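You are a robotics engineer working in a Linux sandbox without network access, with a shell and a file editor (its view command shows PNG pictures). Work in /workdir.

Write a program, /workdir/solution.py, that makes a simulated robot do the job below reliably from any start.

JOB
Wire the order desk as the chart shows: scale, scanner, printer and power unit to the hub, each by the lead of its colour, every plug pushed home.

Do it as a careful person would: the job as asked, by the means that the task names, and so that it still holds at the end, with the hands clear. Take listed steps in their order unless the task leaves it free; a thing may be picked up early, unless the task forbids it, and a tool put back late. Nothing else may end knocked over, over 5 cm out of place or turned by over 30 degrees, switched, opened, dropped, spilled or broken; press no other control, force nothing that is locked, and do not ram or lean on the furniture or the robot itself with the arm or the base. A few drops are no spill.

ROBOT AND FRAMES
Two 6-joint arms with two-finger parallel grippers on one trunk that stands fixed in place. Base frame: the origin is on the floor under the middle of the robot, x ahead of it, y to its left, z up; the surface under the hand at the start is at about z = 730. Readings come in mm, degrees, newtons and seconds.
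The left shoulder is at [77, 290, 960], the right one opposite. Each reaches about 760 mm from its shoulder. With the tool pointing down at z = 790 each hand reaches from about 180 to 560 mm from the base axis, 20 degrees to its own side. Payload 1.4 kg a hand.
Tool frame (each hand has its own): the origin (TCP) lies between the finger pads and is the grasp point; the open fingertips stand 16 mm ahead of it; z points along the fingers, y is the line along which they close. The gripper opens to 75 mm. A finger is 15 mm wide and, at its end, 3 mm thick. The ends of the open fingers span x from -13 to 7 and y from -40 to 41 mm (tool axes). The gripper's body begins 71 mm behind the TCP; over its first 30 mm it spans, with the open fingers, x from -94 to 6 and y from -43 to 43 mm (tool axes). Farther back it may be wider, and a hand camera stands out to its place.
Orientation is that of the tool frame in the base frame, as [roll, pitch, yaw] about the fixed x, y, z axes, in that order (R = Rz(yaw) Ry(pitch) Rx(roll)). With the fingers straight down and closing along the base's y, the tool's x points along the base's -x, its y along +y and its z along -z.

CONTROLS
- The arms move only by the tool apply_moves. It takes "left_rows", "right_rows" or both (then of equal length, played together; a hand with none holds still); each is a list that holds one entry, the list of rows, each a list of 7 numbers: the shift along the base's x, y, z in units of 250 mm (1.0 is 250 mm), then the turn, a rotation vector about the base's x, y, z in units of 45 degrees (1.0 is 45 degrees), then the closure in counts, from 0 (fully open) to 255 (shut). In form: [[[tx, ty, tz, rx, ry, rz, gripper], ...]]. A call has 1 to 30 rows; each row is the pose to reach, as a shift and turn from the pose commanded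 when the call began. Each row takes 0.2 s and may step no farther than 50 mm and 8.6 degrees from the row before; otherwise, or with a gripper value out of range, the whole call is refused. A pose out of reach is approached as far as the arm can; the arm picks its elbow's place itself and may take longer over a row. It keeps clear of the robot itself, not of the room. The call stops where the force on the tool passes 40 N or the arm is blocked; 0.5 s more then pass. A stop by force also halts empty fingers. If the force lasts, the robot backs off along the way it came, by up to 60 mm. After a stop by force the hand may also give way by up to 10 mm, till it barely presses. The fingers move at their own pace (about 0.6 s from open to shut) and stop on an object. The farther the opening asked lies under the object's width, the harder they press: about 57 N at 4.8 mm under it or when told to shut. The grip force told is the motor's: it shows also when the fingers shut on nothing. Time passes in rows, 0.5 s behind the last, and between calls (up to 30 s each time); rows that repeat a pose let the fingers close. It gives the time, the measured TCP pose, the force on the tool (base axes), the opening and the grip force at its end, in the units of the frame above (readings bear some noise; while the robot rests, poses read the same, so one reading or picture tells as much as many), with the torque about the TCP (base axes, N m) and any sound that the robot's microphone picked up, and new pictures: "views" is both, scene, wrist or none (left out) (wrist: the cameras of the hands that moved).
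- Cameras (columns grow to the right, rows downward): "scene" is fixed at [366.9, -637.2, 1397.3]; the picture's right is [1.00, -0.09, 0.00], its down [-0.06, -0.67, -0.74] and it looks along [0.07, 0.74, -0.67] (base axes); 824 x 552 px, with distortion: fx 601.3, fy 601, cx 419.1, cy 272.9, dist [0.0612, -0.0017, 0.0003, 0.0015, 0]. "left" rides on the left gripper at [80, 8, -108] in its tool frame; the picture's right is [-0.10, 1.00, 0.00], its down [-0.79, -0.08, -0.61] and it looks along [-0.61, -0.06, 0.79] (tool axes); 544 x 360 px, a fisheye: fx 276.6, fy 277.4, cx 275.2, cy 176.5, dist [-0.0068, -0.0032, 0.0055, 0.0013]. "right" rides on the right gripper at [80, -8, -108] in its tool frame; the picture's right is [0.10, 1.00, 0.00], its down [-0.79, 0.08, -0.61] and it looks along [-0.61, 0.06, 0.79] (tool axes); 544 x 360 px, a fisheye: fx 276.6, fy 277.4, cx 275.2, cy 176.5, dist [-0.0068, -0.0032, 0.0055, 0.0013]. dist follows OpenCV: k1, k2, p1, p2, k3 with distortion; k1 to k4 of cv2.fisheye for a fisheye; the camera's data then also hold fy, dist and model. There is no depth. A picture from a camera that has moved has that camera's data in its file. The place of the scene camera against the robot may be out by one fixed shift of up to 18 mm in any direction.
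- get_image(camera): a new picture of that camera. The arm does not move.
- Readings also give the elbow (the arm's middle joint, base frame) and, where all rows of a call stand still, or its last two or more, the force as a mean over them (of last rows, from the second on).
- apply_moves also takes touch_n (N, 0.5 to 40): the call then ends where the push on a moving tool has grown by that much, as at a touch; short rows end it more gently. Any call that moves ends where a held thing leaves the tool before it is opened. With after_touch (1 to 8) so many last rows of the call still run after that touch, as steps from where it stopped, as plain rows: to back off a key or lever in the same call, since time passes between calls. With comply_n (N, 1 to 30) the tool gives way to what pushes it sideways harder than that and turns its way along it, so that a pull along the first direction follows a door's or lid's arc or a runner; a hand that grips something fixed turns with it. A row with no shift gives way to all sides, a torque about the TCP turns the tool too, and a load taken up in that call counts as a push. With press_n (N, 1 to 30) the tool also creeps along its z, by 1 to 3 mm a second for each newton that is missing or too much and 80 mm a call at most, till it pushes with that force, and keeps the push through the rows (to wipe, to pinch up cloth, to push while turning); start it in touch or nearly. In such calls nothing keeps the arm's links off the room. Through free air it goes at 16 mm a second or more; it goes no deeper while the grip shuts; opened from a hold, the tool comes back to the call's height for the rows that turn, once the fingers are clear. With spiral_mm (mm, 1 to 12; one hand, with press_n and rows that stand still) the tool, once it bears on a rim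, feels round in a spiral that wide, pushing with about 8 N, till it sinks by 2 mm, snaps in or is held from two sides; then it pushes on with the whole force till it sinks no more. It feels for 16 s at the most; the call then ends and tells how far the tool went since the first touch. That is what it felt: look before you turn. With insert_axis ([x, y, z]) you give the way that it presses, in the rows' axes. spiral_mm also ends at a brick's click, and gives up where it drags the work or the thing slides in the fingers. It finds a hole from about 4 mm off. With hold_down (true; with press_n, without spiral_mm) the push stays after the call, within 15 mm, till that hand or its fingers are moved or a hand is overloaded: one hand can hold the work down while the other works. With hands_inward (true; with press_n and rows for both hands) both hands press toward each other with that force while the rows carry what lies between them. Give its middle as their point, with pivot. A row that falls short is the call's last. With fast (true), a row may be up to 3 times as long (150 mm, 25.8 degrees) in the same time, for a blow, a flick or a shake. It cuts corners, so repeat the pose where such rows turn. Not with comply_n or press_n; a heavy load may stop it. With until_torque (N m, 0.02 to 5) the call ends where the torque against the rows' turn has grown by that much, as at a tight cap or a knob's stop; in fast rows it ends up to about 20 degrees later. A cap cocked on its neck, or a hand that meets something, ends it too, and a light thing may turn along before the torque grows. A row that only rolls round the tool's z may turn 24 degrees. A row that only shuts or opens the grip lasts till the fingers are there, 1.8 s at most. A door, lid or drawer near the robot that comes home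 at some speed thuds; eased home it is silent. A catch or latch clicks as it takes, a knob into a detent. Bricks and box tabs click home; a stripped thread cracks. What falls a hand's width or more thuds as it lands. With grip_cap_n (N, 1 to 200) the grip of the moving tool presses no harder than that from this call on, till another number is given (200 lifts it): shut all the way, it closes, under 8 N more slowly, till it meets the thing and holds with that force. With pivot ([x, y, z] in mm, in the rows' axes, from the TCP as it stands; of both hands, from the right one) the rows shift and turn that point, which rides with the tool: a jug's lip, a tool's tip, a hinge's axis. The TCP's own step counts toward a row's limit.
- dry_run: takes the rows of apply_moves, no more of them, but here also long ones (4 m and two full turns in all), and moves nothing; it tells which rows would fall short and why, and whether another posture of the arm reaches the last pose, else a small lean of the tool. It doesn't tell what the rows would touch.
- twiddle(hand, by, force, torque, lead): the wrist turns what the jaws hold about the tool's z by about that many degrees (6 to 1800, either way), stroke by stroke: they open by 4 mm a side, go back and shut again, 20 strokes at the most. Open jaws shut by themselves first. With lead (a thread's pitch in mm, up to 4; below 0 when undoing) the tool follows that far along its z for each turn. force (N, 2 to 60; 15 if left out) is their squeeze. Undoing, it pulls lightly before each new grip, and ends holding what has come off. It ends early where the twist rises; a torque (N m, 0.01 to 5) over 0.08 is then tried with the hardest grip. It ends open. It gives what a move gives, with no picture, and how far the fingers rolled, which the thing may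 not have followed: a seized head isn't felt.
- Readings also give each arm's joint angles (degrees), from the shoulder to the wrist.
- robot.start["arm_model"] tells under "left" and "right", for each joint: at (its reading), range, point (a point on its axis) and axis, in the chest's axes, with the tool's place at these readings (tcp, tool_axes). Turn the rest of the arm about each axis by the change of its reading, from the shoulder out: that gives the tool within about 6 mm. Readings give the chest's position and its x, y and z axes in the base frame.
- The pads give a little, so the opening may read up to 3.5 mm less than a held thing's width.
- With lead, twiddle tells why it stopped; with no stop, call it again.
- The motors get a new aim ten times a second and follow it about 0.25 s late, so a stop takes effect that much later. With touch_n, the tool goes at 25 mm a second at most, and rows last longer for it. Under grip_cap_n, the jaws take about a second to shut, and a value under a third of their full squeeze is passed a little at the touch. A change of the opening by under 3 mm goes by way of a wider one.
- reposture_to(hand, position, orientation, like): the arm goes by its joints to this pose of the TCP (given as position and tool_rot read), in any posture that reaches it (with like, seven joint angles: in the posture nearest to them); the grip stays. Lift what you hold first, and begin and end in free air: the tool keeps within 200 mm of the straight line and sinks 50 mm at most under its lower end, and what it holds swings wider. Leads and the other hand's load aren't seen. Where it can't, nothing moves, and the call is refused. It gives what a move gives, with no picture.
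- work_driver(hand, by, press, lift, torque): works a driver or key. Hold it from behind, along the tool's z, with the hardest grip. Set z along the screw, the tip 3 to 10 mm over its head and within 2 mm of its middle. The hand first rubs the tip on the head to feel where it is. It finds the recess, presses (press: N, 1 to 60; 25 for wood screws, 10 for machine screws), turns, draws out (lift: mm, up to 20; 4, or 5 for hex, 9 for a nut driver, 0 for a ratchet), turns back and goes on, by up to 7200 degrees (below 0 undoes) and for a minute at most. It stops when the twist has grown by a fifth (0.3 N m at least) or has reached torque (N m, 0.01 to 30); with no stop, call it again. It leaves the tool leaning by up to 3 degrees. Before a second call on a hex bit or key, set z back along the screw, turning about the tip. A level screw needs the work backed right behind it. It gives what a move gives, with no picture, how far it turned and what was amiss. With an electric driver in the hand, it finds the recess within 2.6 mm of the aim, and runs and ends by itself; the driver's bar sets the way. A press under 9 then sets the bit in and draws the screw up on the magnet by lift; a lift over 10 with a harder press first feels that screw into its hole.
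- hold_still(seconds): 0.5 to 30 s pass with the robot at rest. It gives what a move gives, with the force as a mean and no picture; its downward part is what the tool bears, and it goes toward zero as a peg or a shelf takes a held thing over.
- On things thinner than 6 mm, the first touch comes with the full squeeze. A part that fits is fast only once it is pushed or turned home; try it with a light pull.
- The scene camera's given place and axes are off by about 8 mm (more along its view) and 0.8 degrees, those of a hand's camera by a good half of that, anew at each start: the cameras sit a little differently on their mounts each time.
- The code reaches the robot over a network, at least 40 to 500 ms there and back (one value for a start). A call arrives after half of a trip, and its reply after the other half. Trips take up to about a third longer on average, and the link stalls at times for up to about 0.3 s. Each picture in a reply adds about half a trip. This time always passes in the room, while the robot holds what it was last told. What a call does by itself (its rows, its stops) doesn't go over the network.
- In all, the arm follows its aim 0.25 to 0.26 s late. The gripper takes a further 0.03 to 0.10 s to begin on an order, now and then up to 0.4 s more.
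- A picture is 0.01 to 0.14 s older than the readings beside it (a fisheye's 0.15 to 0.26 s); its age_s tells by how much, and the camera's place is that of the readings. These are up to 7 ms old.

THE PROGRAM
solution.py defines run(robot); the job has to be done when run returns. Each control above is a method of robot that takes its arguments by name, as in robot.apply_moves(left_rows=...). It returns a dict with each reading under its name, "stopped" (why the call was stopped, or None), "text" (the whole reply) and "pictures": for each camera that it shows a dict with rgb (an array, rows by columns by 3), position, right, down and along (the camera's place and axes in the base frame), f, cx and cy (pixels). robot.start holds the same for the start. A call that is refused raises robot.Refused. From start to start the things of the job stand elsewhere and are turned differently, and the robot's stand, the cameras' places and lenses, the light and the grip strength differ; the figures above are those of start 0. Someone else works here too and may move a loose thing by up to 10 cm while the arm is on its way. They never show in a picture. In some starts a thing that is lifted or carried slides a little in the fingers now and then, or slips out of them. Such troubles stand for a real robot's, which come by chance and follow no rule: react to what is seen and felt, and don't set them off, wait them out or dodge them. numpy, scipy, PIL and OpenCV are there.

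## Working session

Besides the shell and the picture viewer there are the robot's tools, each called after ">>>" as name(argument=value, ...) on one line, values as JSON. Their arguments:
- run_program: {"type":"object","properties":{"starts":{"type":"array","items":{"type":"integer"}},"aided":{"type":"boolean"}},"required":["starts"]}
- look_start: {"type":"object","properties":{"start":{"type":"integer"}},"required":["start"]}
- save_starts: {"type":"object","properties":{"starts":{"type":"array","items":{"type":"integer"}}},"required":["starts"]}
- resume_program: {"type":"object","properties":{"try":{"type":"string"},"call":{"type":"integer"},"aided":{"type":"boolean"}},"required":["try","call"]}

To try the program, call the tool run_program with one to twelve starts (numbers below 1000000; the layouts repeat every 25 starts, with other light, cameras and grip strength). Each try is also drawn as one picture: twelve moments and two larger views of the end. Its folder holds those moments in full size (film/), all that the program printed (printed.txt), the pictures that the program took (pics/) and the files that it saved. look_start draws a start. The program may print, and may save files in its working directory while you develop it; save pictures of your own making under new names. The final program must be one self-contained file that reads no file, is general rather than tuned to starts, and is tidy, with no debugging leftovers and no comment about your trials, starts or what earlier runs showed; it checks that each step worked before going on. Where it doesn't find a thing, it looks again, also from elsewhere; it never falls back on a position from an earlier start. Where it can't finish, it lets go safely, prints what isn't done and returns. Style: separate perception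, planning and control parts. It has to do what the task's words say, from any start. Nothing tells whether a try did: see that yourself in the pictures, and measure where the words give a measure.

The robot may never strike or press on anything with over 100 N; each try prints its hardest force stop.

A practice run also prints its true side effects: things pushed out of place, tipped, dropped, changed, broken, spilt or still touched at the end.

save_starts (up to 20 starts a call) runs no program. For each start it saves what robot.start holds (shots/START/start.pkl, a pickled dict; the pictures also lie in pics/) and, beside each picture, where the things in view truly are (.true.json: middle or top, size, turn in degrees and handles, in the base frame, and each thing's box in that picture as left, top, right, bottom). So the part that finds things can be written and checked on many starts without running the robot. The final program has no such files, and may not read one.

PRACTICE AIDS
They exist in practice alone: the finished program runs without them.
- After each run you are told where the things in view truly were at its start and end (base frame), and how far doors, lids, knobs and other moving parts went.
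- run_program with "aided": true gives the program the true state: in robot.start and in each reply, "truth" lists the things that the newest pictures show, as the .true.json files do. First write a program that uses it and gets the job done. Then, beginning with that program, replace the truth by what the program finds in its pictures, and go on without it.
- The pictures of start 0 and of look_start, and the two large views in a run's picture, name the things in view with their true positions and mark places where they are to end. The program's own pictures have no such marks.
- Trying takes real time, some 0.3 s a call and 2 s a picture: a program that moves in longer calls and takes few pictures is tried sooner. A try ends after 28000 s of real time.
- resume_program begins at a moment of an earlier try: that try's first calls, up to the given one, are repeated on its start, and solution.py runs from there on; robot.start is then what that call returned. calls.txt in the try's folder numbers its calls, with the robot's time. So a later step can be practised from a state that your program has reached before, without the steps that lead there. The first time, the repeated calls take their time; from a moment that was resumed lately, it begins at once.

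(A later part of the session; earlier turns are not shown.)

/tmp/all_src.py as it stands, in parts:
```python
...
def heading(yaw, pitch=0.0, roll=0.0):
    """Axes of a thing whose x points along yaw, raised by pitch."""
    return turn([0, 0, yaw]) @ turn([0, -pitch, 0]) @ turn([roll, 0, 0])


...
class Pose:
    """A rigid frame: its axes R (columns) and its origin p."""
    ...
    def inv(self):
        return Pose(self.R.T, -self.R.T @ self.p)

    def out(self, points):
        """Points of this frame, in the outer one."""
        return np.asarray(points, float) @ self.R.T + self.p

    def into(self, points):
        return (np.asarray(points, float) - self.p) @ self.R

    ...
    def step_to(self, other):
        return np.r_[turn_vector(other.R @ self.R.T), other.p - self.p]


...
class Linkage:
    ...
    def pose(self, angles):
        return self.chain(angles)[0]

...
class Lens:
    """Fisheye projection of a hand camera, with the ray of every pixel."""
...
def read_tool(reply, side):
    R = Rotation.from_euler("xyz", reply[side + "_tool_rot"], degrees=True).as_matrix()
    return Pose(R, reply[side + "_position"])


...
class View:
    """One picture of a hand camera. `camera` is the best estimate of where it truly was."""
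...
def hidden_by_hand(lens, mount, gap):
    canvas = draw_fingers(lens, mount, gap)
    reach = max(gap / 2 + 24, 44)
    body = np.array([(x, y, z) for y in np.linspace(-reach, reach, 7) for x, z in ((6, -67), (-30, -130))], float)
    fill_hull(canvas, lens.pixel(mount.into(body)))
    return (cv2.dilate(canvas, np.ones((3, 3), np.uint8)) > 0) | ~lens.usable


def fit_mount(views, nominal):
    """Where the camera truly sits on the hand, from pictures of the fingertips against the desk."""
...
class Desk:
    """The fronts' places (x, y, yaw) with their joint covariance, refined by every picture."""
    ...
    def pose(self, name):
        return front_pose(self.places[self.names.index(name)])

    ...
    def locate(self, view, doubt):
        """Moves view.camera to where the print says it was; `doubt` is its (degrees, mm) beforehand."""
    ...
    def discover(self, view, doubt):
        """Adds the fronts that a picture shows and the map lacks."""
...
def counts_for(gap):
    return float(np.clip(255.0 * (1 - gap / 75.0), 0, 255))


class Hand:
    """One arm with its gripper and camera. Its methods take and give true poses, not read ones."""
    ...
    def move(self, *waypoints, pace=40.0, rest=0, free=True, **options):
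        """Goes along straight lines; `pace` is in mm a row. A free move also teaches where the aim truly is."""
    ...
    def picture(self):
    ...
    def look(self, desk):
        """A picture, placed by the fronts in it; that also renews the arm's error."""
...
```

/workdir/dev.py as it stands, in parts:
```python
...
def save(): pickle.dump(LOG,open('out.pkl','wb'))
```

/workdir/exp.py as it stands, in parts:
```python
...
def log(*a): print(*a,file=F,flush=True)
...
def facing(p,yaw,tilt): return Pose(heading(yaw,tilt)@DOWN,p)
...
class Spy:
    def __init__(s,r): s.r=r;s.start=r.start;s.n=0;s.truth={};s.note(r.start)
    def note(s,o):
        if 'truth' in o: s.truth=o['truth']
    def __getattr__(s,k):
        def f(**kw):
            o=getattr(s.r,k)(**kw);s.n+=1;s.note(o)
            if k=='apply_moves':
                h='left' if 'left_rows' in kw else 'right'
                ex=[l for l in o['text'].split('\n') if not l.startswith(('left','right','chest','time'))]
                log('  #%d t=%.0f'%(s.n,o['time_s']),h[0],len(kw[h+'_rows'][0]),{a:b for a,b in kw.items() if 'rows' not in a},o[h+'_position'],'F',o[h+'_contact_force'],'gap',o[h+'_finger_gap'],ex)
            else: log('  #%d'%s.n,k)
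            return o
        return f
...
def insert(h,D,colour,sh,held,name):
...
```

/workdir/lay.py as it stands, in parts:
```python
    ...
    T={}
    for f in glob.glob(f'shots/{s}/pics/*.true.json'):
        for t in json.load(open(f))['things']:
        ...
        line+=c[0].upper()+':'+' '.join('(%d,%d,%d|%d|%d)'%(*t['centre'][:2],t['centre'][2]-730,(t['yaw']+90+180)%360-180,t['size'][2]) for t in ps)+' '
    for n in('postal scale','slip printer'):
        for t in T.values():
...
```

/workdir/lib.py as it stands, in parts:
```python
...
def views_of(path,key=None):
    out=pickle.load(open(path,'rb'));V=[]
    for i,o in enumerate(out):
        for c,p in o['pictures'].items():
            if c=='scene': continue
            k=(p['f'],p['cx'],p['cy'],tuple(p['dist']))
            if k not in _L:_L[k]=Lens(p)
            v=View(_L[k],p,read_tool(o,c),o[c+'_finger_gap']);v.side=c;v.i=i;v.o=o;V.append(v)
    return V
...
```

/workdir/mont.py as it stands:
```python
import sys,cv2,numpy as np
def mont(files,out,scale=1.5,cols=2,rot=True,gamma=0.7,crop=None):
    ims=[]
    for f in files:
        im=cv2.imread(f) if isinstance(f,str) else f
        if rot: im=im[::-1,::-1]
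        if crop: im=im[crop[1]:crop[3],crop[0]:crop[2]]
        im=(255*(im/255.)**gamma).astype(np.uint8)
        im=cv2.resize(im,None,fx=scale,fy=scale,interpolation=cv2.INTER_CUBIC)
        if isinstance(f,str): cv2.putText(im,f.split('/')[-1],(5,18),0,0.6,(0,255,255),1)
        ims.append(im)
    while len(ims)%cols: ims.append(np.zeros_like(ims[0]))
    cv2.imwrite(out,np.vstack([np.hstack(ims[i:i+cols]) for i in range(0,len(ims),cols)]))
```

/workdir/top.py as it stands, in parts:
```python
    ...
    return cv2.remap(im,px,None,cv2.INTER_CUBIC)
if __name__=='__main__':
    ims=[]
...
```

View /workdir/v/b.png

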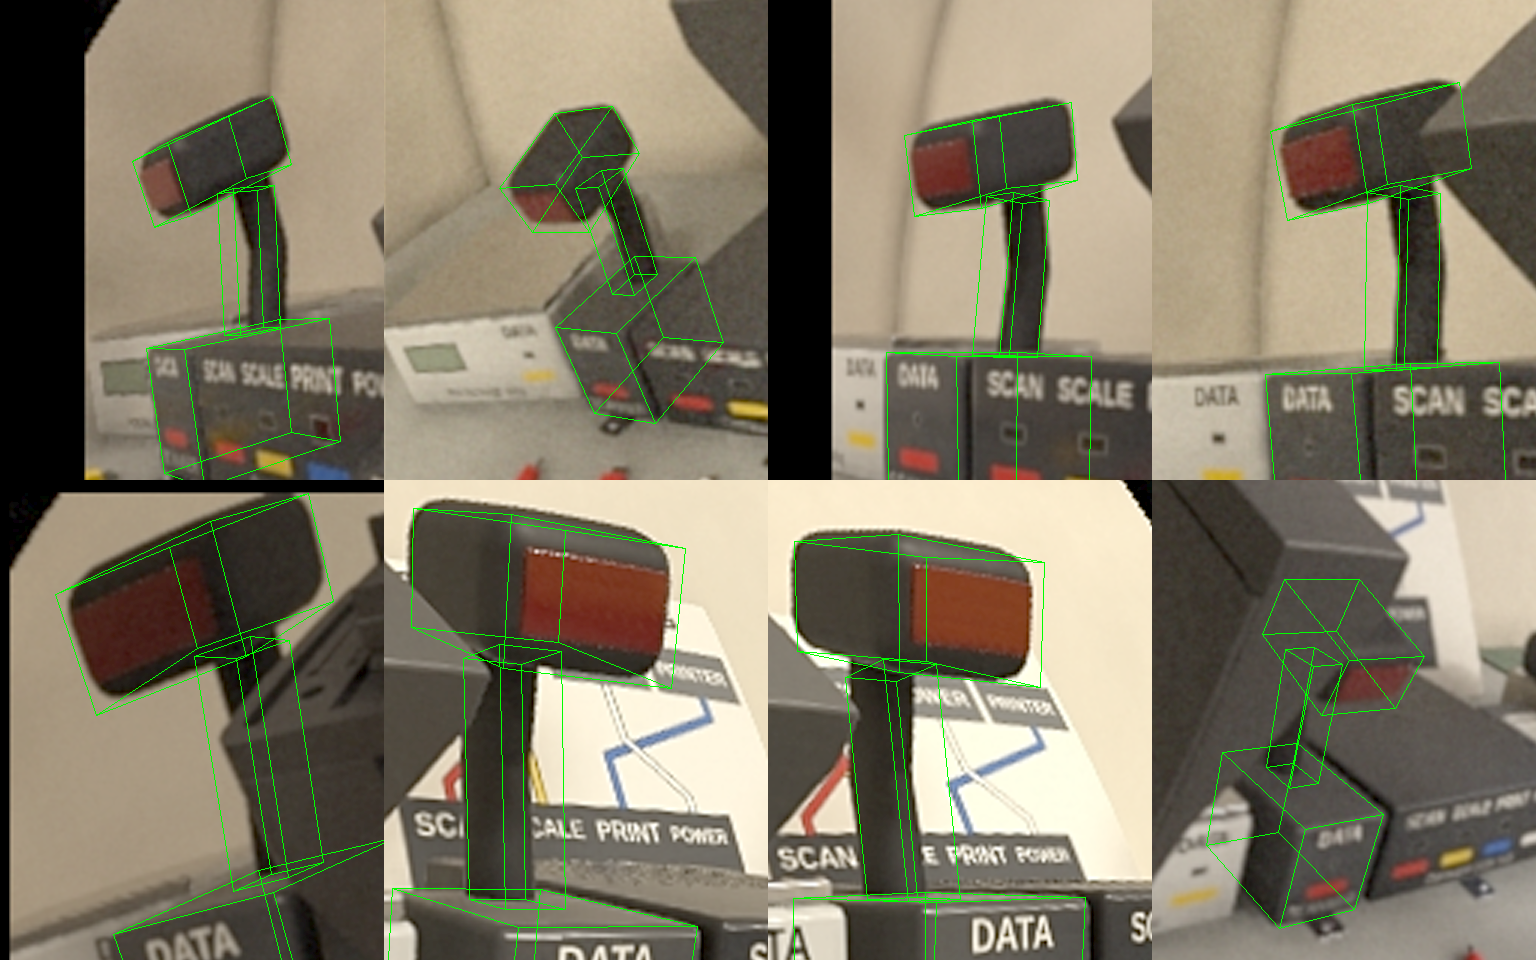

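View /workdir/runs/010_start0/film.png

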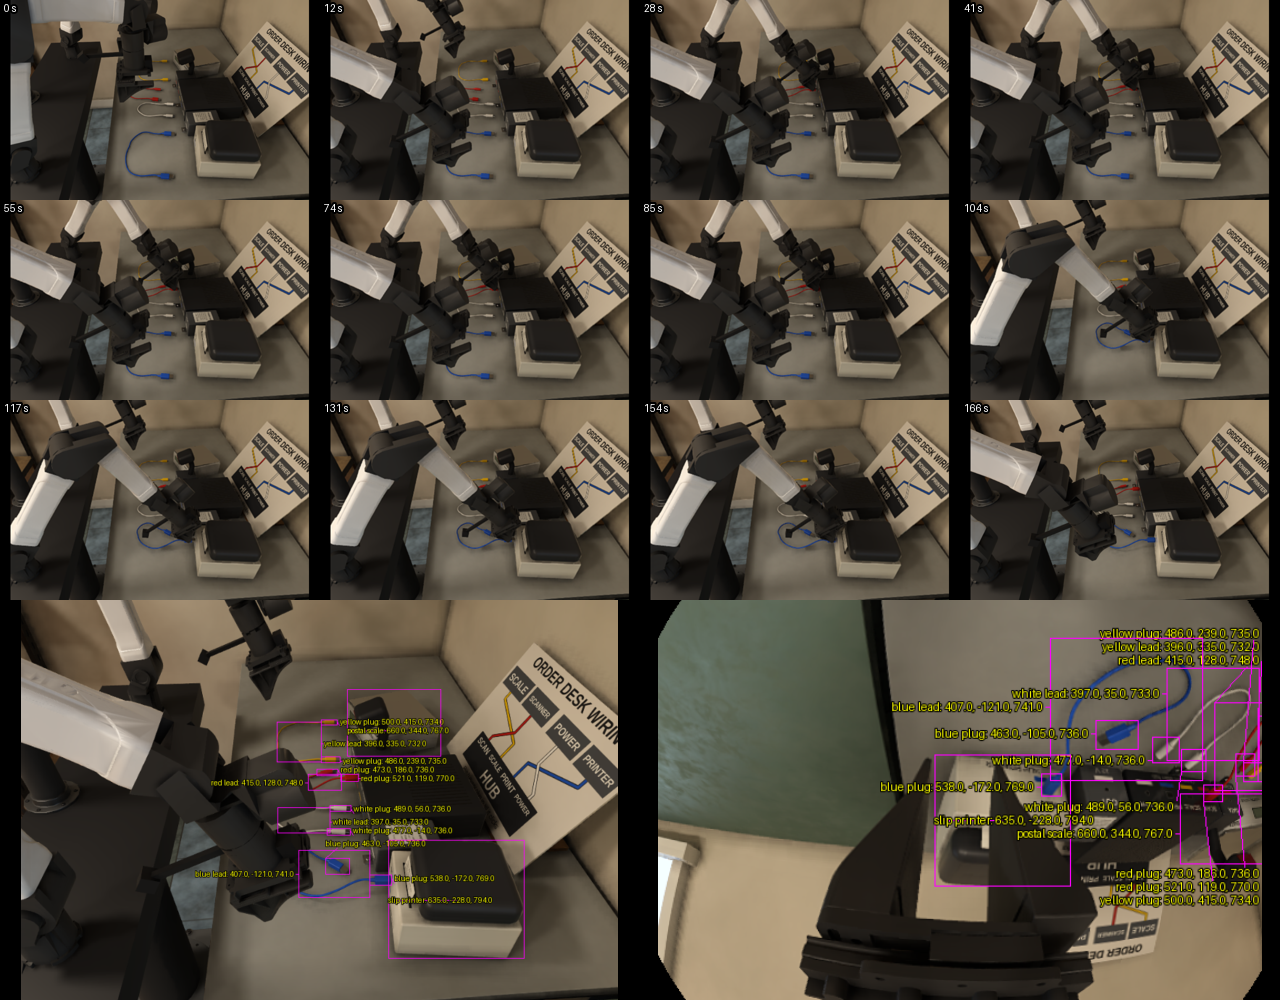

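```bash
cd /workdir; cat > banks.py <<'E'
from lib import *
import glob
def start_views(s):
    st=pickle.load(open(f'shots/{s}/start.pkl','rb'));V=[]
    for side in('left','right'):
        p=st['pictures'][side];lens=Lens(p);t=read_tool(st,side);v=View(lens,p,t,75.);nom=t.inv@v.read
        m=fit_mount([v],nom);m=nom if m is None else m
        v.camera=t@m;v.hidden=hidden_by_hand(lens,m,75.);v.side=side;V.append(v)
    return V
def things(s):
    T={}
    for f in glob.glob(f'shots/{s}/pics/*.true.json'):
        for t in json.load(open(f))['things']: T[(t['name'],tuple(t['centre']))]=t
    return list(T.values())
if __name__=='__main__':
  for s in range(25):
    D=Desk()
    for v in start_views(s)*2: D.locate(v,(2.5,3.));D.discover(v,(2.5,3.))
    line=f'{s} {D.names} '
    if 'bank' in D.names:
        B=D.pose('bank');line+=str(D.places[D.names.index('bank')].round(0))
        for t in things(s):
            if t['name']=='postal scale':
                S=Pose(heading(t['yaw']+90),t['centre']);line+=' scale socket %s yaw %d'%(B.into(S.out([-95,-62,0]))[:2].round(0),t['yaw']+90)
            if t['name']=='slip printer':
                S=Pose(heading(t['yaw']+90),t['centre']);line+=' printer socket %s yaw %d'%(B.into(S.out([-75,67,0]))[:2].round(0),t['yaw']+90)
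    print(line)
E
python3 banks.py; python3 - <<'E'
import sys;sys.path.insert(0,'/workdir')
from mont import *
a=cv2.imread('/workdir/shots/1/pics/000_scene.png');b=cv2.imread('/workdir/shots/23/pics/000_scene.png');c=cv2.imread('/workdir/shots/4/pics/000_scene.png');d=cv2.imread('/workdir/shots/10/pics/000_scene.png')
mont([a,b,c,d],'/workdir/v/a.png',0.9,2,rot=False,gamma=0.55)
E
```

```text
0 ['bank'] [535.  51.   0.] printer socket [  33. -204.] yaw -7
1 ['bank'] [440. -47.   2.] printer socket [  36. -203.] yaw 6 scale socket [ 45. 216.] yaw -1
2 ['bank'] [481. -98.   1.] printer socket [ -14. -193.] yaw -1 scale socket [ 21. 224.] yaw 1
3 ['bank'] [535.  99.  -1.] scale socket [ 46. 211.] yaw 3
4 [] 
5 [] 
6 ['bank'] [487. -99.   1.] printer socket [  13. -197.] yaw -8 scale socket [-21. 213.] yaw 0
7 ['bank'] [484. -53.  -0.] printer socket [  12. -189.] yaw -2 scale socket [ -2. 225.] yaw 12
8 ['bank'] [484.  51.  -0.] printer socket [  26. -198.] yaw 2 scale socket [-10. 223.] yaw 2
9 [] 
10 [] 
11 [] 
12 [] 
13 ['bank'] [484. -54.  -1.] printer socket [  42. -191.] yaw -4 scale socket [  9. 209.] yaw 20
14 ['bank'] [486. -53.  -0.] printer socket [   6. -199.] yaw -9 scale socket [-26. 216.] yaw -1
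15 [] 
16 ['bank'] [485.  -3.  -2.] printer socket [  -2. -188.] yaw -5 scale socket [-30. 226.] yaw 6
17 ['bank'] [483.  47.  -1.] scale socket [ 35. 223.] yaw 1 printer socket [   5. -181.] yaw -3
18 ['bank'] [532. -55.   1.] scale socket [  4. 225.] yaw 4 printer socket [  22. -200.] yaw -18
19 ['bank'] [483. -55.  -1.] printer socket [  26. -198.] yaw -7 scale socket [-22. 230.] yaw 3
20 ['bank'] [ 535. -103.   -3.] scale socket [ -6. 219.] yaw 9
21 ['bank'] [533.  49.  -1.] printer socket [  16. -191.] yaw 4 scale socket [ 21. 214.] yaw 5
22 [] 
23 ['bank'] [485.  50.   0.] scale socket [-11. 220.] yaw 5 printer socket [  39. -190.] yaw -19
24 [] 
```

View /workdir/v/a.png

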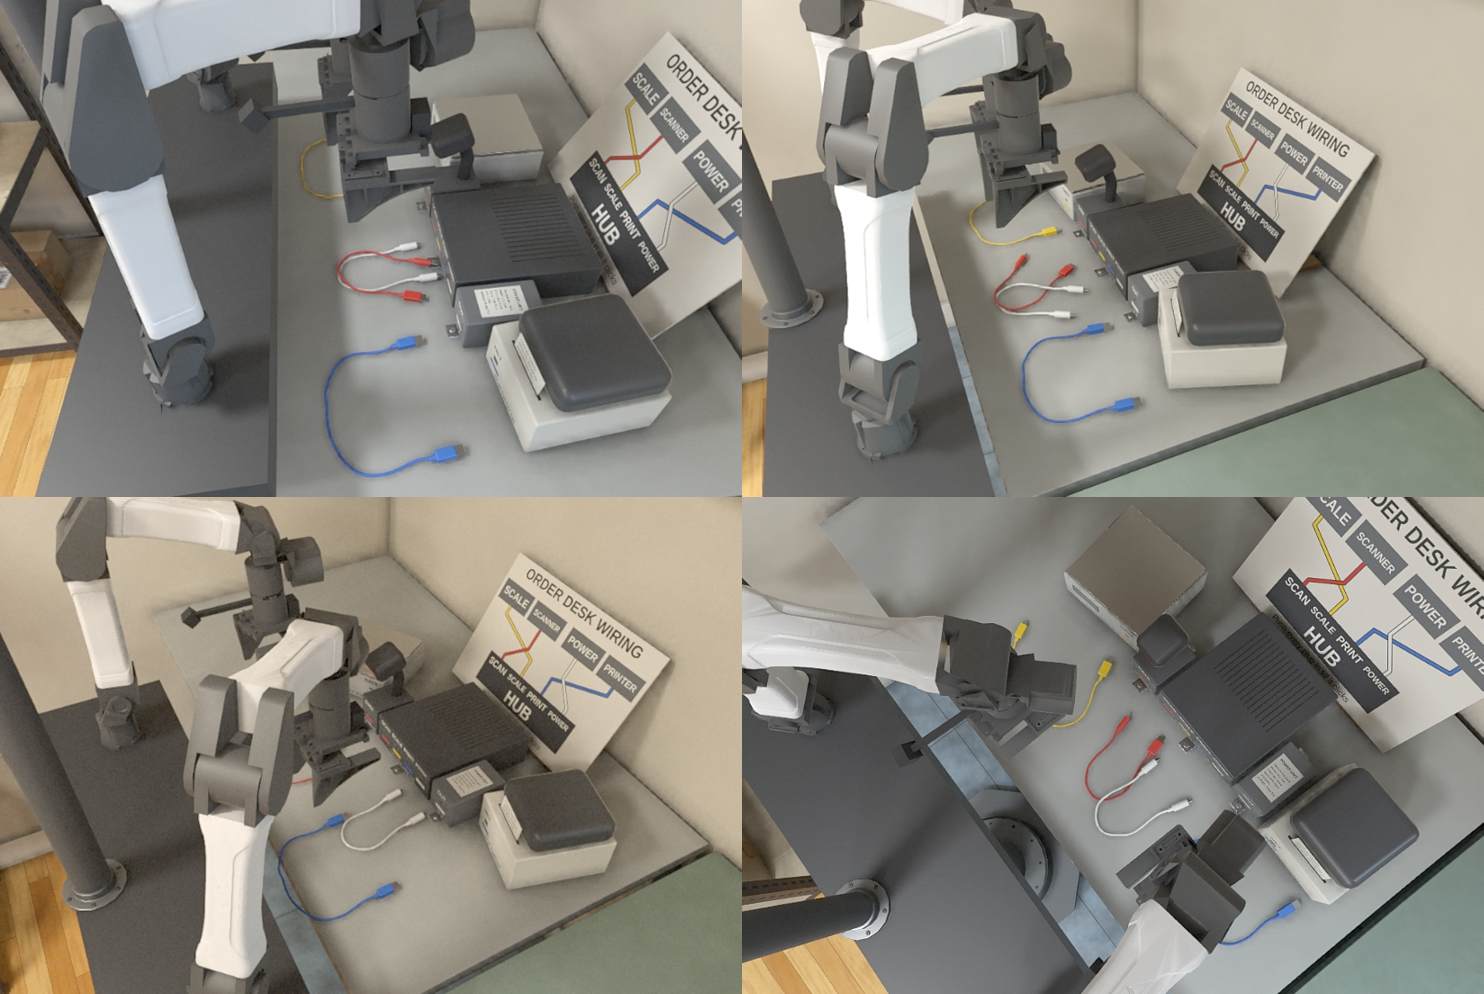

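```bash
cd /workdir; python3 - <<'E'
s=open('exp.py').read()
s=s.replace("s.r=r;s.start=r.start;s.n=0;","s.r=r;s.start=r.start;s.n=0;s.all=[r.start];")
s=s.replace("s.n+=1;s.note(o)","s.n+=1;s.note(o);s.all.append(o)")
s=s.replace("    def __getattr__(s,k):","    def save(s):\n        pickle.dump(s.all,open('all.pkl','wb'))\n    def __getattr__(s,k):")
open('exp.py','w').write(s)
E
cat > solution.py <<'E'
import sys;sys.path.insert(0,'/workdir')
from exp import *
def run(robot):
    robot=Spy(robot)
    L,R=Hand(robot,'left'),Hand(robot,'right');D=Desk()
    for h in(L,R):
        h.move(facing([290,h.sign*150,880],0,0),rest=1);h.picture()
        for y in(110,310):
            h.move(facing([300,h.sign*y,870],0,22),rest=1);v=h.look(D);log(h.side,v.located and v.good,h.error,len(h.mount_steps))
    log(D.names,D.places)
    if D.names and D.places[0][0]>520 and D.places[0][1]>30 and D.places[0][1]<70:
        L.counts=counts_for(13)
        R.move(facing([330,-130,860],80,52),rest=1)
        for P in(facing([330,90,800],0,0),facing([330,90,800],-80,0),facing([330,40,850],-80,52),facing([330,90,800],80,0)):
            L.move(P,rest=1);R.picture()
    for P in (facing([283,189,746],13,42),facing([283,0,746],0,42),facing([250,100,746],0,46),facing([330,0,746],60,46)):
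        st=L.aim.step_to(P);o=robot.dry_run(left_rows=[[[*map(float,st[3:]/250),*map(float,st[:3]/45),0]]]);log(o)
    robot.save()
E
```

```text
(no output)
```

>>> run_program(starts=[0,1,3,4,10,12,17,23], aided=true)

```text
start 0: the program ran to its end; ended at 37 s after 25 calls; force stops 0; side effects: none; picture: runs/011_start0/film.png
truly, at the start (base frame, mm): red lead middle [350.0, 150.0, 733.0]; red plug middle [445.0, 164.0, 736.0], turned -104.0 degrees; red plug middle [426.0, 95.0, 735.0], turned -103.0 degrees; yellow lead middle [396.0, 335.0, 732.0]; yellow plug middle [500.0, 415.0, 734.0], turned -95.0 degrees; yellow plug middle [486.0, 239.0, 735.0], turned -95.0 degrees; blue lead middle [348.0, -180.0, 732.0]; blue plug middle [433.0, -283.0, 736.0], turned -99.0 degrees; blue plug middle [462.0, -109.0, 736.0], turned -99.0 degrees; white lead middle [397.0, 35.0, 733.0]; white plug middle [477.0, -14.0, 736.0], turned -99.0 degrees; white plug middle [489.0, 56.0, 736.0], turned -100.0 degrees; slip printer middle [635.0, -228.0, 794.0], turned -97.0 degrees
truly, at the end (base frame, mm): red lead middle [350.0, 150.0, 733.0]; red plug middle [445.0, 164.0, 736.0], turned -104.0 degrees; red plug middle [426.0, 95.0, 735.0], turned -103.0 degrees; yellow lead middle [396.0, 335.0, 732.0]; yellow plug middle [500.0, 415.0, 734.0], turned -95.0 degrees; yellow plug middle [486.0, 239.0, 735.0], turned -95.0 degrees; blue lead middle [348.0, -180.0, 732.0]; blue plug middle [433.0, -283.0, 736.0], turned -99.0 degrees; blue plug middle [462.0, -109.0, 736.0], turned -99.0 degrees; white lead middle [397.0, 35.0, 733.0]; white plug middle [477.0, -14.0, 736.0], turned -99.0 degrees; white plug middle [489.0, 56.0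, 736.0], turned -100.0 degrees; slip printer middle [635.0, -228.0, 794.0], turned -97.0 degrees; postal scale middle [660.0, 344.0, 767.0], turned -76.0 degrees

start 1: the program ran to its end; ended at 16 s after 16 calls; force stops 0; side effects: none; picture: runs/011_start1/film.png
truly, at the start (base frame, mm): red lead middle [307.0, -57.0, 736.0]; red plug middle [405.0, -50.0, 736.0], turned -109.0 degrees; red plug middle [374.0, -120.0, 735.0], turned -107.0 degrees; yellow lead middle [244.0, 230.0, 732.0]; yellow plug middle [342.0, 317.0, 734.0], turned -91.0 degrees; yellow plug middle [341.0, 141.0, 735.0], turned -91.0 degrees; blue lead middle [266.0, -309.0, 732.0]; blue plug middle [378.0, -381.0, 736.0], turned -82.0 degrees; blue plug middle [352.0, -207.0, 736.0], turned -82.0 degrees; white lead middle [310.0, -58.0, 733.0]; white plug middle [407.0, -84.0, 736.0], turned -87.0 degrees; white plug middle [384.0, -12.0, 736.0], turned -83.0 degrees; slip printer middle [563.0, -307.0, 794.0], turned -84.0 degrees; postal scale middle [576.0, 231.0, 768.0], turned -91.0 degrees
truly, at the end (base frame, mm): red lead middle [307.0, -57.0, 736.0]; red plug middle [405.0, -50.0, 736.0], turned -109.0 degrees; red plug middle [374.0, -120.0, 735.0], turned -107.0 degrees; yellow lead middle [244.0, 230.0, 732.0]; yellow plug middle [342.0, 317.0, 734.0], turned -91.0 degrees; yellow plug middle [341.0, 141.0, 735.0], turned -91.0 degrees; blue lead middle [266.0, -309.0, 732.0]; blue plug middle [378.0, -381.0, 736.0], turned -82.0 degrees; blue plug middle [352.0, -207.0, 736.0], turned -82.0 degrees; white lead middle [310.0, -58.0, 733.0]; white plug middle [407.0, -84.0, 736.0], turned -87.0 degrees; white plug middle [384.0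, -12.0, 736.0], turned -83.0 degrees; slip printer middle [563.0, -307.0, 794.0], turned -84.0 degrees; postal scale middle [576.0, 231.0, 768.0], turned -91.0 degrees

start 3: the program ran to its end; ended at 16 s after 16 calls; force stops 0; side effects: none; picture: runs/011_start3/film.png
truly, at the start (base frame, mm): red lead middle [408.0, 231.0, 734.0]; red plug middle [461.0, 312.0, 736.0], turned -54.0 degrees; red plug middle [501.0, 244.0, 735.0], turned -59.0 degrees; yellow lead middle [407.0, 350.0, 732.0]; yellow plug middle [457.0, 470.0, 734.0], turned -65.0 degrees; yellow plug middle [534.0, 312.0, 735.0], turned -64.0 degrees; blue lead middle [344.0, -190.0, 732.0]; blue plug middle [450.0, -272.0, 736.0], turned -87.0 degrees; blue plug middle [439.0, -96.0, 736.0], turned -87.0 degrees; white lead middle [390.0, -19.0, 733.0]; white plug middle [473.0, -63.0, 736.0], turned -95.0 degrees; white plug middle [480.0, 9.0, 736.0], turned -95.0 degrees; postal scale middle [675.0, 377.0, 768.0], turned -87.0 degrees
truly, at the end (base frame, mm): red lead middle [408.0, 231.0, 734.0]; red plug middle [461.0, 312.0, 736.0], turned -54.0 degrees; red plug middle [501.0, 244.0, 735.0], turned -59.0 degrees; yellow lead middle [407.0, 350.0, 732.0]; yellow plug middle [457.0, 470.0, 734.0], turned -65.0 degrees; yellow plug middle [534.0, 312.0, 735.0], turned -64.0 degrees; blue lead middle [344.0, -190.0, 732.0]; blue plug middle [450.0, -272.0, 736.0], turned -87.0 degrees; blue plug middle [439.0, -96.0, 736.0], turned -87.0 degrees; white lead middle [390.0, -19.0, 733.0]; white plug middle [473.0, -63.0, 736.0], turned -95.0 degrees; white plug middle [480.0, 9.0, 736.0], turned -95.0 degrees; slip printer middle [654.0, -187.0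, 794.0], turned -105.0 degrees; postal scale middle [675.0, 377.0, 768.0], turned -87.0 degrees

start 4: the program ran to its end; ended at 16 s after 16 calls; force stops 0; side effects: none; picture: runs/011_start4/film.png
truly, at the start (base frame, mm): red lead middle [337.0, 201.0, 733.0]; red plug middle [432.0, 208.0, 736.0], turned -108.0 degrees; red plug middle [408.0, 140.0, 735.0], turned -108.0 degrees; yellow lead middle [350.0, 362.0, 732.0]; yellow plug middle [442.0, 455.0, 734.0], turned -87.0 degrees; yellow plug middle [452.0, 279.0, 735.0], turned -87.0 degrees; blue lead middle [262.0, -57.0, 732.0]; blue plug middle [366.0, -140.0, 736.0], turned -87.0 degrees; blue plug middle [358.0, 36.0, 736.0], turned -87.0 degrees; white lead middle [401.0, -8.0, 733.0]; white plug middle [492.0, -30.0, 736.0], turned -82.0 degrees; white plug middle [482.0, 41.0, 736.0], turned -82.0 degrees; postal scale middle [622.0, 407.0, 768.0], turned -61.0 degrees; slip printer middle [657.0, -185.0, 794.0], turned -106.0 degrees
truly, at the end (base frame, mm): red lead middle [337.0, 201.0, 733.0]; red plug middle [432.0, 208.0, 736.0], turned -108.0 degrees; red plug middle [408.0, 140.0, 735.0], turned -108.0 degrees; yellow lead middle [350.0, 362.0, 732.0]; yellow plug middle [442.0, 455.0, 734.0], turned -87.0 degrees; yellow plug middle [452.0, 279.0, 735.0], turned -87.0 degrees; blue lead middle [262.0, -57.0, 732.0]; blue plug middle [366.0, -140.0, 736.0], turned -87.0 degrees; blue plug middle [358.0, 36.0, 736.0], turned -87.0 degrees; white lead middle [401.0, -8.0, 733.0]; white plug middle [492.0, -30.0, 736.0], turned -82.0 degrees; white plug middle [482.0, 41.0, 736.0], turned -82.0 degrees; postal scale middle [622.0, 407.0, 768.0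], turned -61.0 degrees; slip printer middle [657.0, -185.0, 794.0], turned -106.0 degrees

start 10: the program ran to its end; ended at 17 s after 16 calls; force stops 0; side effects: none; picture: runs/011_start10/film.png
truly, at the start (base frame, mm): red lead middle [383.0, -57.0, 733.0]; red plug middle [459.0, 2.0, 736.0], turned -74.0 degrees; red plug middle [475.0, -68.0, 735.0], turned -74.0 degrees; yellow lead middle [367.0, 139.0, 732.0]; yellow plug middle [414.0, 261.0, 734.0], turned -63.0 degrees; yellow plug middle [494.0, 104.0, 735.0], turned -63.0 degrees; blue lead middle [384.0, -329.0, 732.0]; blue plug middle [476.0, -426.0, 736.0], turned -95.0 degrees; blue plug middle [492.0, -250.0, 736.0], turned -95.0 degrees; white lead middle [359.0, -125.0, 734.0]; white plug middle [445.0, -178.0, 736.0], turned -105.0 degrees; white plug middle [445.0, -90.0, 737.0], turned -89.0 degrees; slip printer middle [613.0, -369.0, 794.0], turned -92.0 degrees; postal scale middle [638.0, 196.0, 768.0], turned -81.0 degrees
truly, at the end (base frame, mm): red lead middle [383.0, -57.0, 733.0]; red plug middle [459.0, 2.0, 736.0], turned -74.0 degrees; red plug middle [475.0, -68.0, 735.0], turned -74.0 degrees; yellow lead middle [367.0, 139.0, 732.0]; yellow plug middle [414.0, 261.0, 734.0], turned -63.0 degrees; yellow plug middle [494.0, 104.0, 735.0], turned -63.0 degrees; blue lead middle [384.0, -329.0, 732.0]; blue plug middle [476.0, -426.0, 736.0], turned -95.0 degrees; blue plug middle [492.0, -250.0, 736.0], turned -95.0 degrees; white lead middle [359.0, -125.0, 734.0]; white plug middle [445.0, -178.0, 736.0], turned -105.0 degrees; white plug middle [445.0, -90.0, 737.0], turned -89.0 degrees; slip printer middle [613.0, -369.0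, 794.0], turned -92.0 degrees; postal scale middle [638.0, 196.0, 768.0], turned -81.0 degrees

start 12: the program ran to its end; ended at 32 s after 25 calls; force stops 0; side effects: none; picture: runs/011_start12/film.png
truly, at the start (base frame, mm): red lead middle [387.0, 130.0, 733.0]; red plug middle [483.0, 121.0, 736.0], turned -117.0 degrees; red plug middle [447.0, 58.0, 735.0], turned -117.0 degrees; yellow lead middle [344.0, 296.0, 732.0]; yellow plug middle [449.0, 374.0, 734.0], turned -96.0 degrees; yellow plug middle [433.0, 199.0, 735.0], turned -96.0 degrees; blue lead middle [373.0, -111.0, 732.0]; blue plug middle [470.0, -202.0, 736.0], turned -92.0 degrees; blue plug middle [475.0, -26.0, 736.0], turned -92.0 degrees; white lead middle [412.0, -102.0, 733.0]; white plug middle [492.0, -151.0, 736.0], turned -99.0 degrees; white plug middle [503.0, -80.0, 736.0], turned -99.0 degrees; postal scale middle [637.0, 340.0, 768.0], turned -84.0 degrees
truly, at the end (base frame, mm): red lead middle [387.0, 130.0, 733.0]; red plug middle [483.0, 121.0, 736.0], turned -117.0 degrees; red plug middle [447.0, 58.0, 735.0], turned -117.0 degrees; yellow lead middle [344.0, 296.0, 732.0]; yellow plug middle [449.0, 374.0, 734.0], turned -96.0 degrees; yellow plug middle [433.0, 199.0, 735.0], turned -96.0 degrees; blue lead middle [373.0, -111.0, 732.0]; blue plug middle [470.0, -202.0, 736.0], turned -92.0 degrees; blue plug middle [475.0, -26.0, 736.0], turned -92.0 degrees; white lead middle [412.0, -102.0, 733.0]; white plug middle [492.0, -151.0, 736.0], turned -99.0 degrees; white plug middle [503.0, -80.0, 736.0], turned -99.0 degrees; slip printer middle [633.0, -203.0, 794.0], turned -88.0 degrees; postal scale middle [637.0,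 340.0, 768.0], turned -84.0 degrees

start 17: the program ran to its end; ended at 18 s after 16 calls; force stops 0; side effects: none; picture: runs/011_start17/film.png
truly, at the start (base frame, mm): red lead middle [351.0, 108.0, 733.0]; red plug middle [437.0, 152.0, 736.0], turned -85.0 degrees; red plug middle [441.0, 80.0, 735.0], turned -85.0 degrees; yellow lead middle [322.0, 211.0, 733.0]; yellow plug middle [424.0, 293.0, 734.0], turned -93.0 degrees; yellow plug middle [415.0, 117.0, 735.0], turned -93.0 degrees; blue lead middle [225.0, -85.0, 733.0]; blue plug middle [318.0, -182.0, 736.0], turned -95.0 degrees; blue plug middle [333.0, -7.0, 736.0], turned -95.0 degrees; white lead middle [350.0, 3.0, 733.0]; white plug middle [439.0, -28.0, 736.0], turned -86.0 degrees; white plug middle [434.0, 44.0, 736.0], turned -86.0 degrees; postal scale middle [615.0, 333.0, 768.0], turned -89.0 degrees; slip printer middle [558.0, -205.0, 794.0], turned -93.0 degrees
truly, at the end (base frame, mm): red lead middle [351.0, 108.0, 733.0]; red plug middle [437.0, 152.0, 736.0], turned -85.0 degrees; red plug middle [441.0, 80.0, 735.0], turned -85.0 degrees; yellow lead middle [322.0, 211.0, 733.0]; yellow plug middle [424.0, 293.0, 734.0], turned -93.0 degrees; yellow plug middle [415.0, 117.0, 735.0], turned -93.0 degrees; blue lead middle [225.0, -85.0, 733.0]; blue plug middle [318.0, -182.0, 736.0], turned -95.0 degrees; blue plug middle [333.0, -7.0, 736.0], turned -95.0 degrees; white lead middle [350.0, 3.0, 733.0]; white plug middle [439.0, -28.0, 736.0], turned -86.0 degrees; white plug middle [434.0, 44.0, 736.0], turned -86.0 degrees; slip printer middle [558.0, -205.0, 794.0], turned -93.0 degrees; postal scale middle [615.0, 333.0, 768.0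], turned -89.0 degrees

start 23: the program ran to its end; ended at 14 s after 16 calls; force stops 0; side effects: none; picture: runs/011_start23/film.png
truly, at the start (base frame, mm): red lead middle [311.0, 50.0, 734.0]; red plug middle [339.0, 142.0, 736.0], turned -42.0 degrees; red plug middle [411.0, 76.0, 735.0], turned -55.0 degrees; yellow lead middle [320.0, 302.0, 732.0]; yellow plug middle [414.0, 393.0, 734.0], turned -88.0 degrees; yellow plug middle [421.0, 217.0, 735.0], turned -88.0 degrees; blue lead middle [299.0, -178.0, 732.0]; blue plug middle [390.0, -275.0, 736.0], turned -96.0 degrees; blue plug middle [408.0, -100.0, 736.0], turned -96.0 degrees; white lead middle [313.0, 31.0, 734.0]; white plug middle [365.0, -42.0, 736.0], turned -119.0 degrees; white plug middle [409.0, 15.0, 737.0], turned -118.0 degrees; postal scale middle [563.0, 340.0, 768.0], turned -85.0 degrees; slip printer middle [574.0, -227.0, 794.0], turned -109.0 degrees
truly, at the end (base frame, mm): red lead middle [311.0, 50.0, 734.0]; red plug middle [339.0, 142.0, 736.0], turned -42.0 degrees; red plug middle [411.0, 76.0, 735.0], turned -55.0 degrees; yellow lead middle [320.0, 302.0, 732.0]; yellow plug middle [414.0, 393.0, 734.0], turned -88.0 degrees; yellow plug middle [421.0, 217.0, 735.0], turned -88.0 degrees; blue lead middle [299.0, -178.0, 732.0]; blue plug middle [390.0, -275.0, 736.0], turned -96.0 degrees; blue plug middle [408.0, -100.0, 736.0], turned -96.0 degrees; white lead middle [313.0, 31.0, 734.0]; white plug middle [365.0, -42.0, 736.0], turned -119.0 degrees; white plug middle [409.0, 15.0, 737.0], turned -118.0 degrees; postal scale middle [563.0, 340.0, 768.0], turned -85.0 degrees; slip printer middle [574.0, -227.0, 794.0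], turned -109.0 degrees
```

```bash
cd /workdir; for d in runs/011_*; do echo $d; grep -v '^  #' $d/log.txt | head -7| cut -c1-150; done; tail -8 runs/011_start0/log.txt | cut -c1-900
```

```text
runs/011_start0
left {'hub': 29, 'scanner': 6} [ 0.18  0.88  0.03  0.03 -0.01 -1.79] 2
left {'hub': 21, 'scanner': 5, 'scale': 31} [-0.82  0.01 -1.87 -1.71 -2.86  3.66] 3
right {'hub': 7, 'scanner': 11, 'power': 9} [-1.97  1.24  1.03  2.68 -4.32 -1.26] 2
right {'hub': 11, 'power': 4} [-0.36  1.74  1.51  3.35  0.45  0.01] 2
['bank', 'scale'] [[536.19  49.93   0.06]
 [588.22 260.69  13.46]]
{'stopped': None, 'text': "left hand would fall short: row 1 (row 1: the arm would meet the robot's body; short by 39.0 mm and 26.0 degrees; no clear 
runs/011_start1
left {'hub': 30, 'scanner': 12, 'power': 9} [-0.67 -1.03 -0.07 -0.21  0.15  1.69] 1
left {'hub': 8, 'scanner': 12, 'scale': 17} [-0.06 -1.59 -0.04 -0.85  0.65  5.5 ] 2
right {'hub': 36, 'scanner': 11, 'power': 4, 'printer': 12, 'scale': 5} [ 1.66 -1.5  -1.87 -0.37  2.5   3.03] 1
right {'hub': 30, 'power': 8, 'printer': 13} [ 0.4  -2.42 -1.82  0.97  0.23  3.84] 1
['bank', 'scale', 'printer'] [[ 437.45  -50.69   -0.07]
 [ 488.07  168.23   -1.32]
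 [ 471.35 -272.17    6.2 ]]
runs/011_start10
left {'hub': 19, 'scanner': 8, 'scale': 22} [ 3.77  1.17  0.81 -0.39 -0.76 -4.16] 2
left {'hub': 3, 'scanner': 11, 'scale': 8} [ 1.09  4.33  0.54 -1.01 -8.78 -5.92] 3
right {'hub': 37, 'scale': 15} [ -2.85  -0.29  -2.12  -4.3  -10.64  -0.21] 2
right {'hub': 3, 'power': 9} [-1.28  2.23 -1.16 -6.82 -6.28 -1.44] 3
['bank', 'scale'] [[ 529.02 -108.81   -1.09]
 [ 556.82  110.81    7.45]]
{'stopped': None, 'text': "left hand would fall short: row 1 (row 1: the arm would meet the robot's body; short by 96.0 mm and 13.0 degrees; no clear 
runs/011_start12
left {'hub': 28, 'scanner': 6, 'power': 2} [ 2.51 -0.23  0.1  -0.13 -0.19 -2.61] 1
left {'hub': 18, 'scanner': 3, 'scale': 17} [ 0.69  0.96 -1.84 -3.85 -1.87  6.8 ] 2
right {'hub': 13, 'scanner': 11, 'power': 9, 'printer': 11} [-0.42  0.65 -1.7  -2.75 -6.35  0.44] 2
right {'hub': 10, 'power': 6, 'printer': 6} [ 0.88  0.27 -1.08 -4.4  -4.24  1.15] 2
['bank', 'scale', 'printer'] [[ 537.75   41.07   -1.08]
 [ 559.64  257.26    4.88]
 [ 540.17 -171.12    1.59]]
runs/011_start17
left {'hub': 20, 'scanner': 5, 'power': 7} [ 2.77 -0.03  0.13 -0.14 -0.19 -0.97] 1
left {'hub': 23, 'scale': 16} [ 1.47  2.03 -1.02 -0.92 -3.88 -0.74] 2
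right {'hub': 21, 'scanner': 8, 'power': 9} [-1.99 -0.47  0.67 -1.23 -4.88  0.72] 1
right {'hub': 13, 'power': 9} [-2.04  0.89  1.28 -2.51 -2.97  3.06] 2
['bank', 'scale'] [[484.28  46.58  -0.16]
 [525.47 264.97   0.26]]
{'stopped': None, 'text': "left hand would fall short: row 1 (row 1: the arm would meet the robot's body; short by 96.0 mm and 13.0 degrees; no clear 
runs/011_start23
left {'hub': 28, 'power': 8, 'scale': 32} [ 1.02 -0.12  0.14  0.21 -0.11  0.24] 1
left {'hub': 28, 'scale': 17} [ 0.68 -0.01 -0.81 -2.48 -2.08  1.96] 1
right {'hub': 16, 'scanner': 10, 'power': 9} [-0.18  3.14 -0.45  2.23 -8.76 -5.17] 2
right {'hub': 12, 'power': 9} [ 2.39  2.56  0.11  2.49  0.54 -4.66] 2
['bank', 'scale'] [[485.78  50.11   0.45]
 [477.66 269.35   5.12]]
{'stopped': None, 'text': "left hand would fall short: row 1 (row 1: the arm would meet the robot's body; short by 97.0 mm and 13.0 degrees; no clear 
runs/011_start3
left {'hub': 34} [-1.96 -0.49 -0.12 -0.01  0.18  0.4 ] 2
left {'hub': 19, 'scanner': 13} [-2.53 -2.39 -0.18  0.72  1.18  3.12] 3
right {'hub': 23, 'power': 9} [-0.84 -2.3   0.12  1.58  3.24  4.13] 1
right {'power': 9} [-2.17 -1.81 -0.35  1.05  2.48  3.57] 2
['bank'] [[537.36 100.48  -0.05]]
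{'stopped': None, 'text': "left hand would fall short: row 1 (row 1: the arm would meet the robot's body; short by 95.0 mm and 13.0 degrees; no clear 
{'stopped': None, 'text': "left hand would fall short: row 1 (row 1: the arm would meet the robot's body; short by 184.0 mm and 11.0 degrees; no clear
runs/011_start4
left {'hub': 33, 'scanner': 2, 'scale': 22} [-0.86 -2.2  -0.18 -0.07  0.01  1.04] 1
left {'hub': 21, 'scanner': 12, 'scale': 12} [-0.14 -2.44  0.24  1.36  0.51  4.16] 2
right {'hub': 9, 'power': 9} [-3.51  2.27  0.19 -0.09 -7.37 -2.25] 2
right {'power': 7} [-1.04  2.77  2.07 -0.13 -5.29 -1.59] 3
['bank', 'scale'] [[536.04  99.9   -0.86]
 [579.2  307.04  27.9 ]]
{'stopped': None, 'text': "left hand would fall short: row 1 (row 1: the arm would meet the robot's body; short by 93.0 mm and 14.0 degrees; no clear 
  #22 dry_run
{'stopped': None, 'text': "left hand would fall short: row 1 (row 1: the arm would meet the robot's body; short by 39.0 mm and 26.0 degrees; no clear posture reaches the last pose from here; it does with the tool turned by [10.0, -9.0, 7.0] degrees about the base axes)", 'left hand would fall short': "row 1 (row 1: the arm would meet the robot's body; short by 39.0 mm and 26.0 degrees; no clear posture reaches the last pose from here; it does with the tool turned by [10.0, -9.0, 7.0] degrees about the base axes)", 'truth': [{'name': 'red lead', 'centre': [350.0, 150.0, 733.0], 'corners': [[405.0, 100.0, 735.0], [422.0, 170.0, 736.0], [317.0, 184.0, 732.0], [304.0, 140.0, 732.0]], 'top_z': 736.0}, {'name': 'red plug', 'centre': [445.0, 164.0, 736.0], 'size': [12.0, 12.0, 52.0], 'yaw': -104.0, 'tilt': 90, 'foot_top_z': [730.0, 742.0]}, {'name': 'red plug', 'centre': [426.0, 95.0, 735.0], '
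  #23 dry_run
{'stopped': None, 'text': "left hand would fall short: row 1 (row 1: the arm would meet the robot's body; short by 44.0 mm and 35.0 degrees; no clear posture reaches the last pose from here; it does with the tool turned by [-22.0, 0.0, -20.0] degrees about the base axes)", 'left hand would fall short': "row 1 (row 1: the arm would meet the robot's body; short by 44.0 mm and 35.0 degrees; no clear posture reaches the last pose from here; it does with the tool turned by [-22.0, 0.0, -20.0] degrees about the base axes)", 'truth': [{'name': 'red lead', 'centre': [350.0, 150.0, 733.0], 'corners': [[405.0, 100.0, 735.0], [422.0, 170.0, 736.0], [317.0, 184.0, 732.0], [304.0, 140.0, 732.0]], 'top_z': 736.0}, {'name': 'red plug', 'centre': [445.0, 164.0, 736.0], 'size': [12.0, 12.0, 52.0], 'yaw': -104.0, 'tilt': 90, 'foot_top_z': [730.0, 742.0]}, {'name': 'red plug', 'centre': [426.0, 95.0, 735.0
  #24 dry_run
{'stopped': None, 'text': "left hand would fall short: row 1 (row 1: the arm would meet the robot's body; short by 47.0 mm and 45.0 degrees; no clear posture reaches the last pose from here)", 'left hand would fall short': "row 1 (row 1: the arm would meet the robot's body; short by 47.0 mm and 45.0 degrees; no clear posture reaches the last pose from here)", 'truth': [{'name': 'red lead', 'centre': [350.0, 150.0, 733.0], 'corners': [[405.0, 100.0, 735.0], [422.0, 170.0, 736.0], [317.0, 184.0, 732.0], [304.0, 140.0, 732.0]], 'top_z': 736.0}, {'name': 'red plug', 'centre': [445.0, 164.0, 736.0], 'size': [12.0, 12.0, 52.0], 'yaw': -104.0, 'tilt': 90, 'foot_top_z': [730.0, 742.0]}, {'name': 'red plug', 'centre': [426.0, 95.0, 735.0], 'size': [17.0, 10.0, 47.0], 'yaw': -103.0, 'tilt': 90, 'foot_top_z': [730.0, 740.0]}, {'name': 'yellow lead', 'centre': [396.0, 335.0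, 732.0], 'corners': [[465
  #25 dry_run
{'stopped': None, 'text': 'left hand would fall short: row 1 (row 1: joint 6 at its end (1 is at the shoulder); short by 67.0 mm and 31.0 degrees; no clear posture reaches the last pose from here; it does with the tool turned by [-13.0, 8.0, 0.0] degrees about the base axes)', 'left hand would fall short': 'row 1 (row 1: joint 6 at its end (1 is at the shoulder); short by 67.0 mm and 31.0 degrees; no clear posture reaches the last pose from here; it does with the tool turned by [-13.0, 8.0, 0.0] degrees about the base axes)', 'truth': [{'name': 'red lead', 'centre': [350.0, 150.0, 733.0], 'corners': [[405.0, 100.0, 735.0], [422.0, 170.0, 736.0], [317.0, 184.0, 732.0], [304.0, 140.0, 732.0]], 'top_z': 736.0}, {'name': 'red plug', 'centre': [445.0, 164.0, 736.0], 'size': [12.0, 12.0, 52.0], 'yaw': -104.0, 'tilt': 90, 'foot_top_z': [730.0, 742.0]}, {'name': 'red plug', 'centre': [426.0, 95.
```

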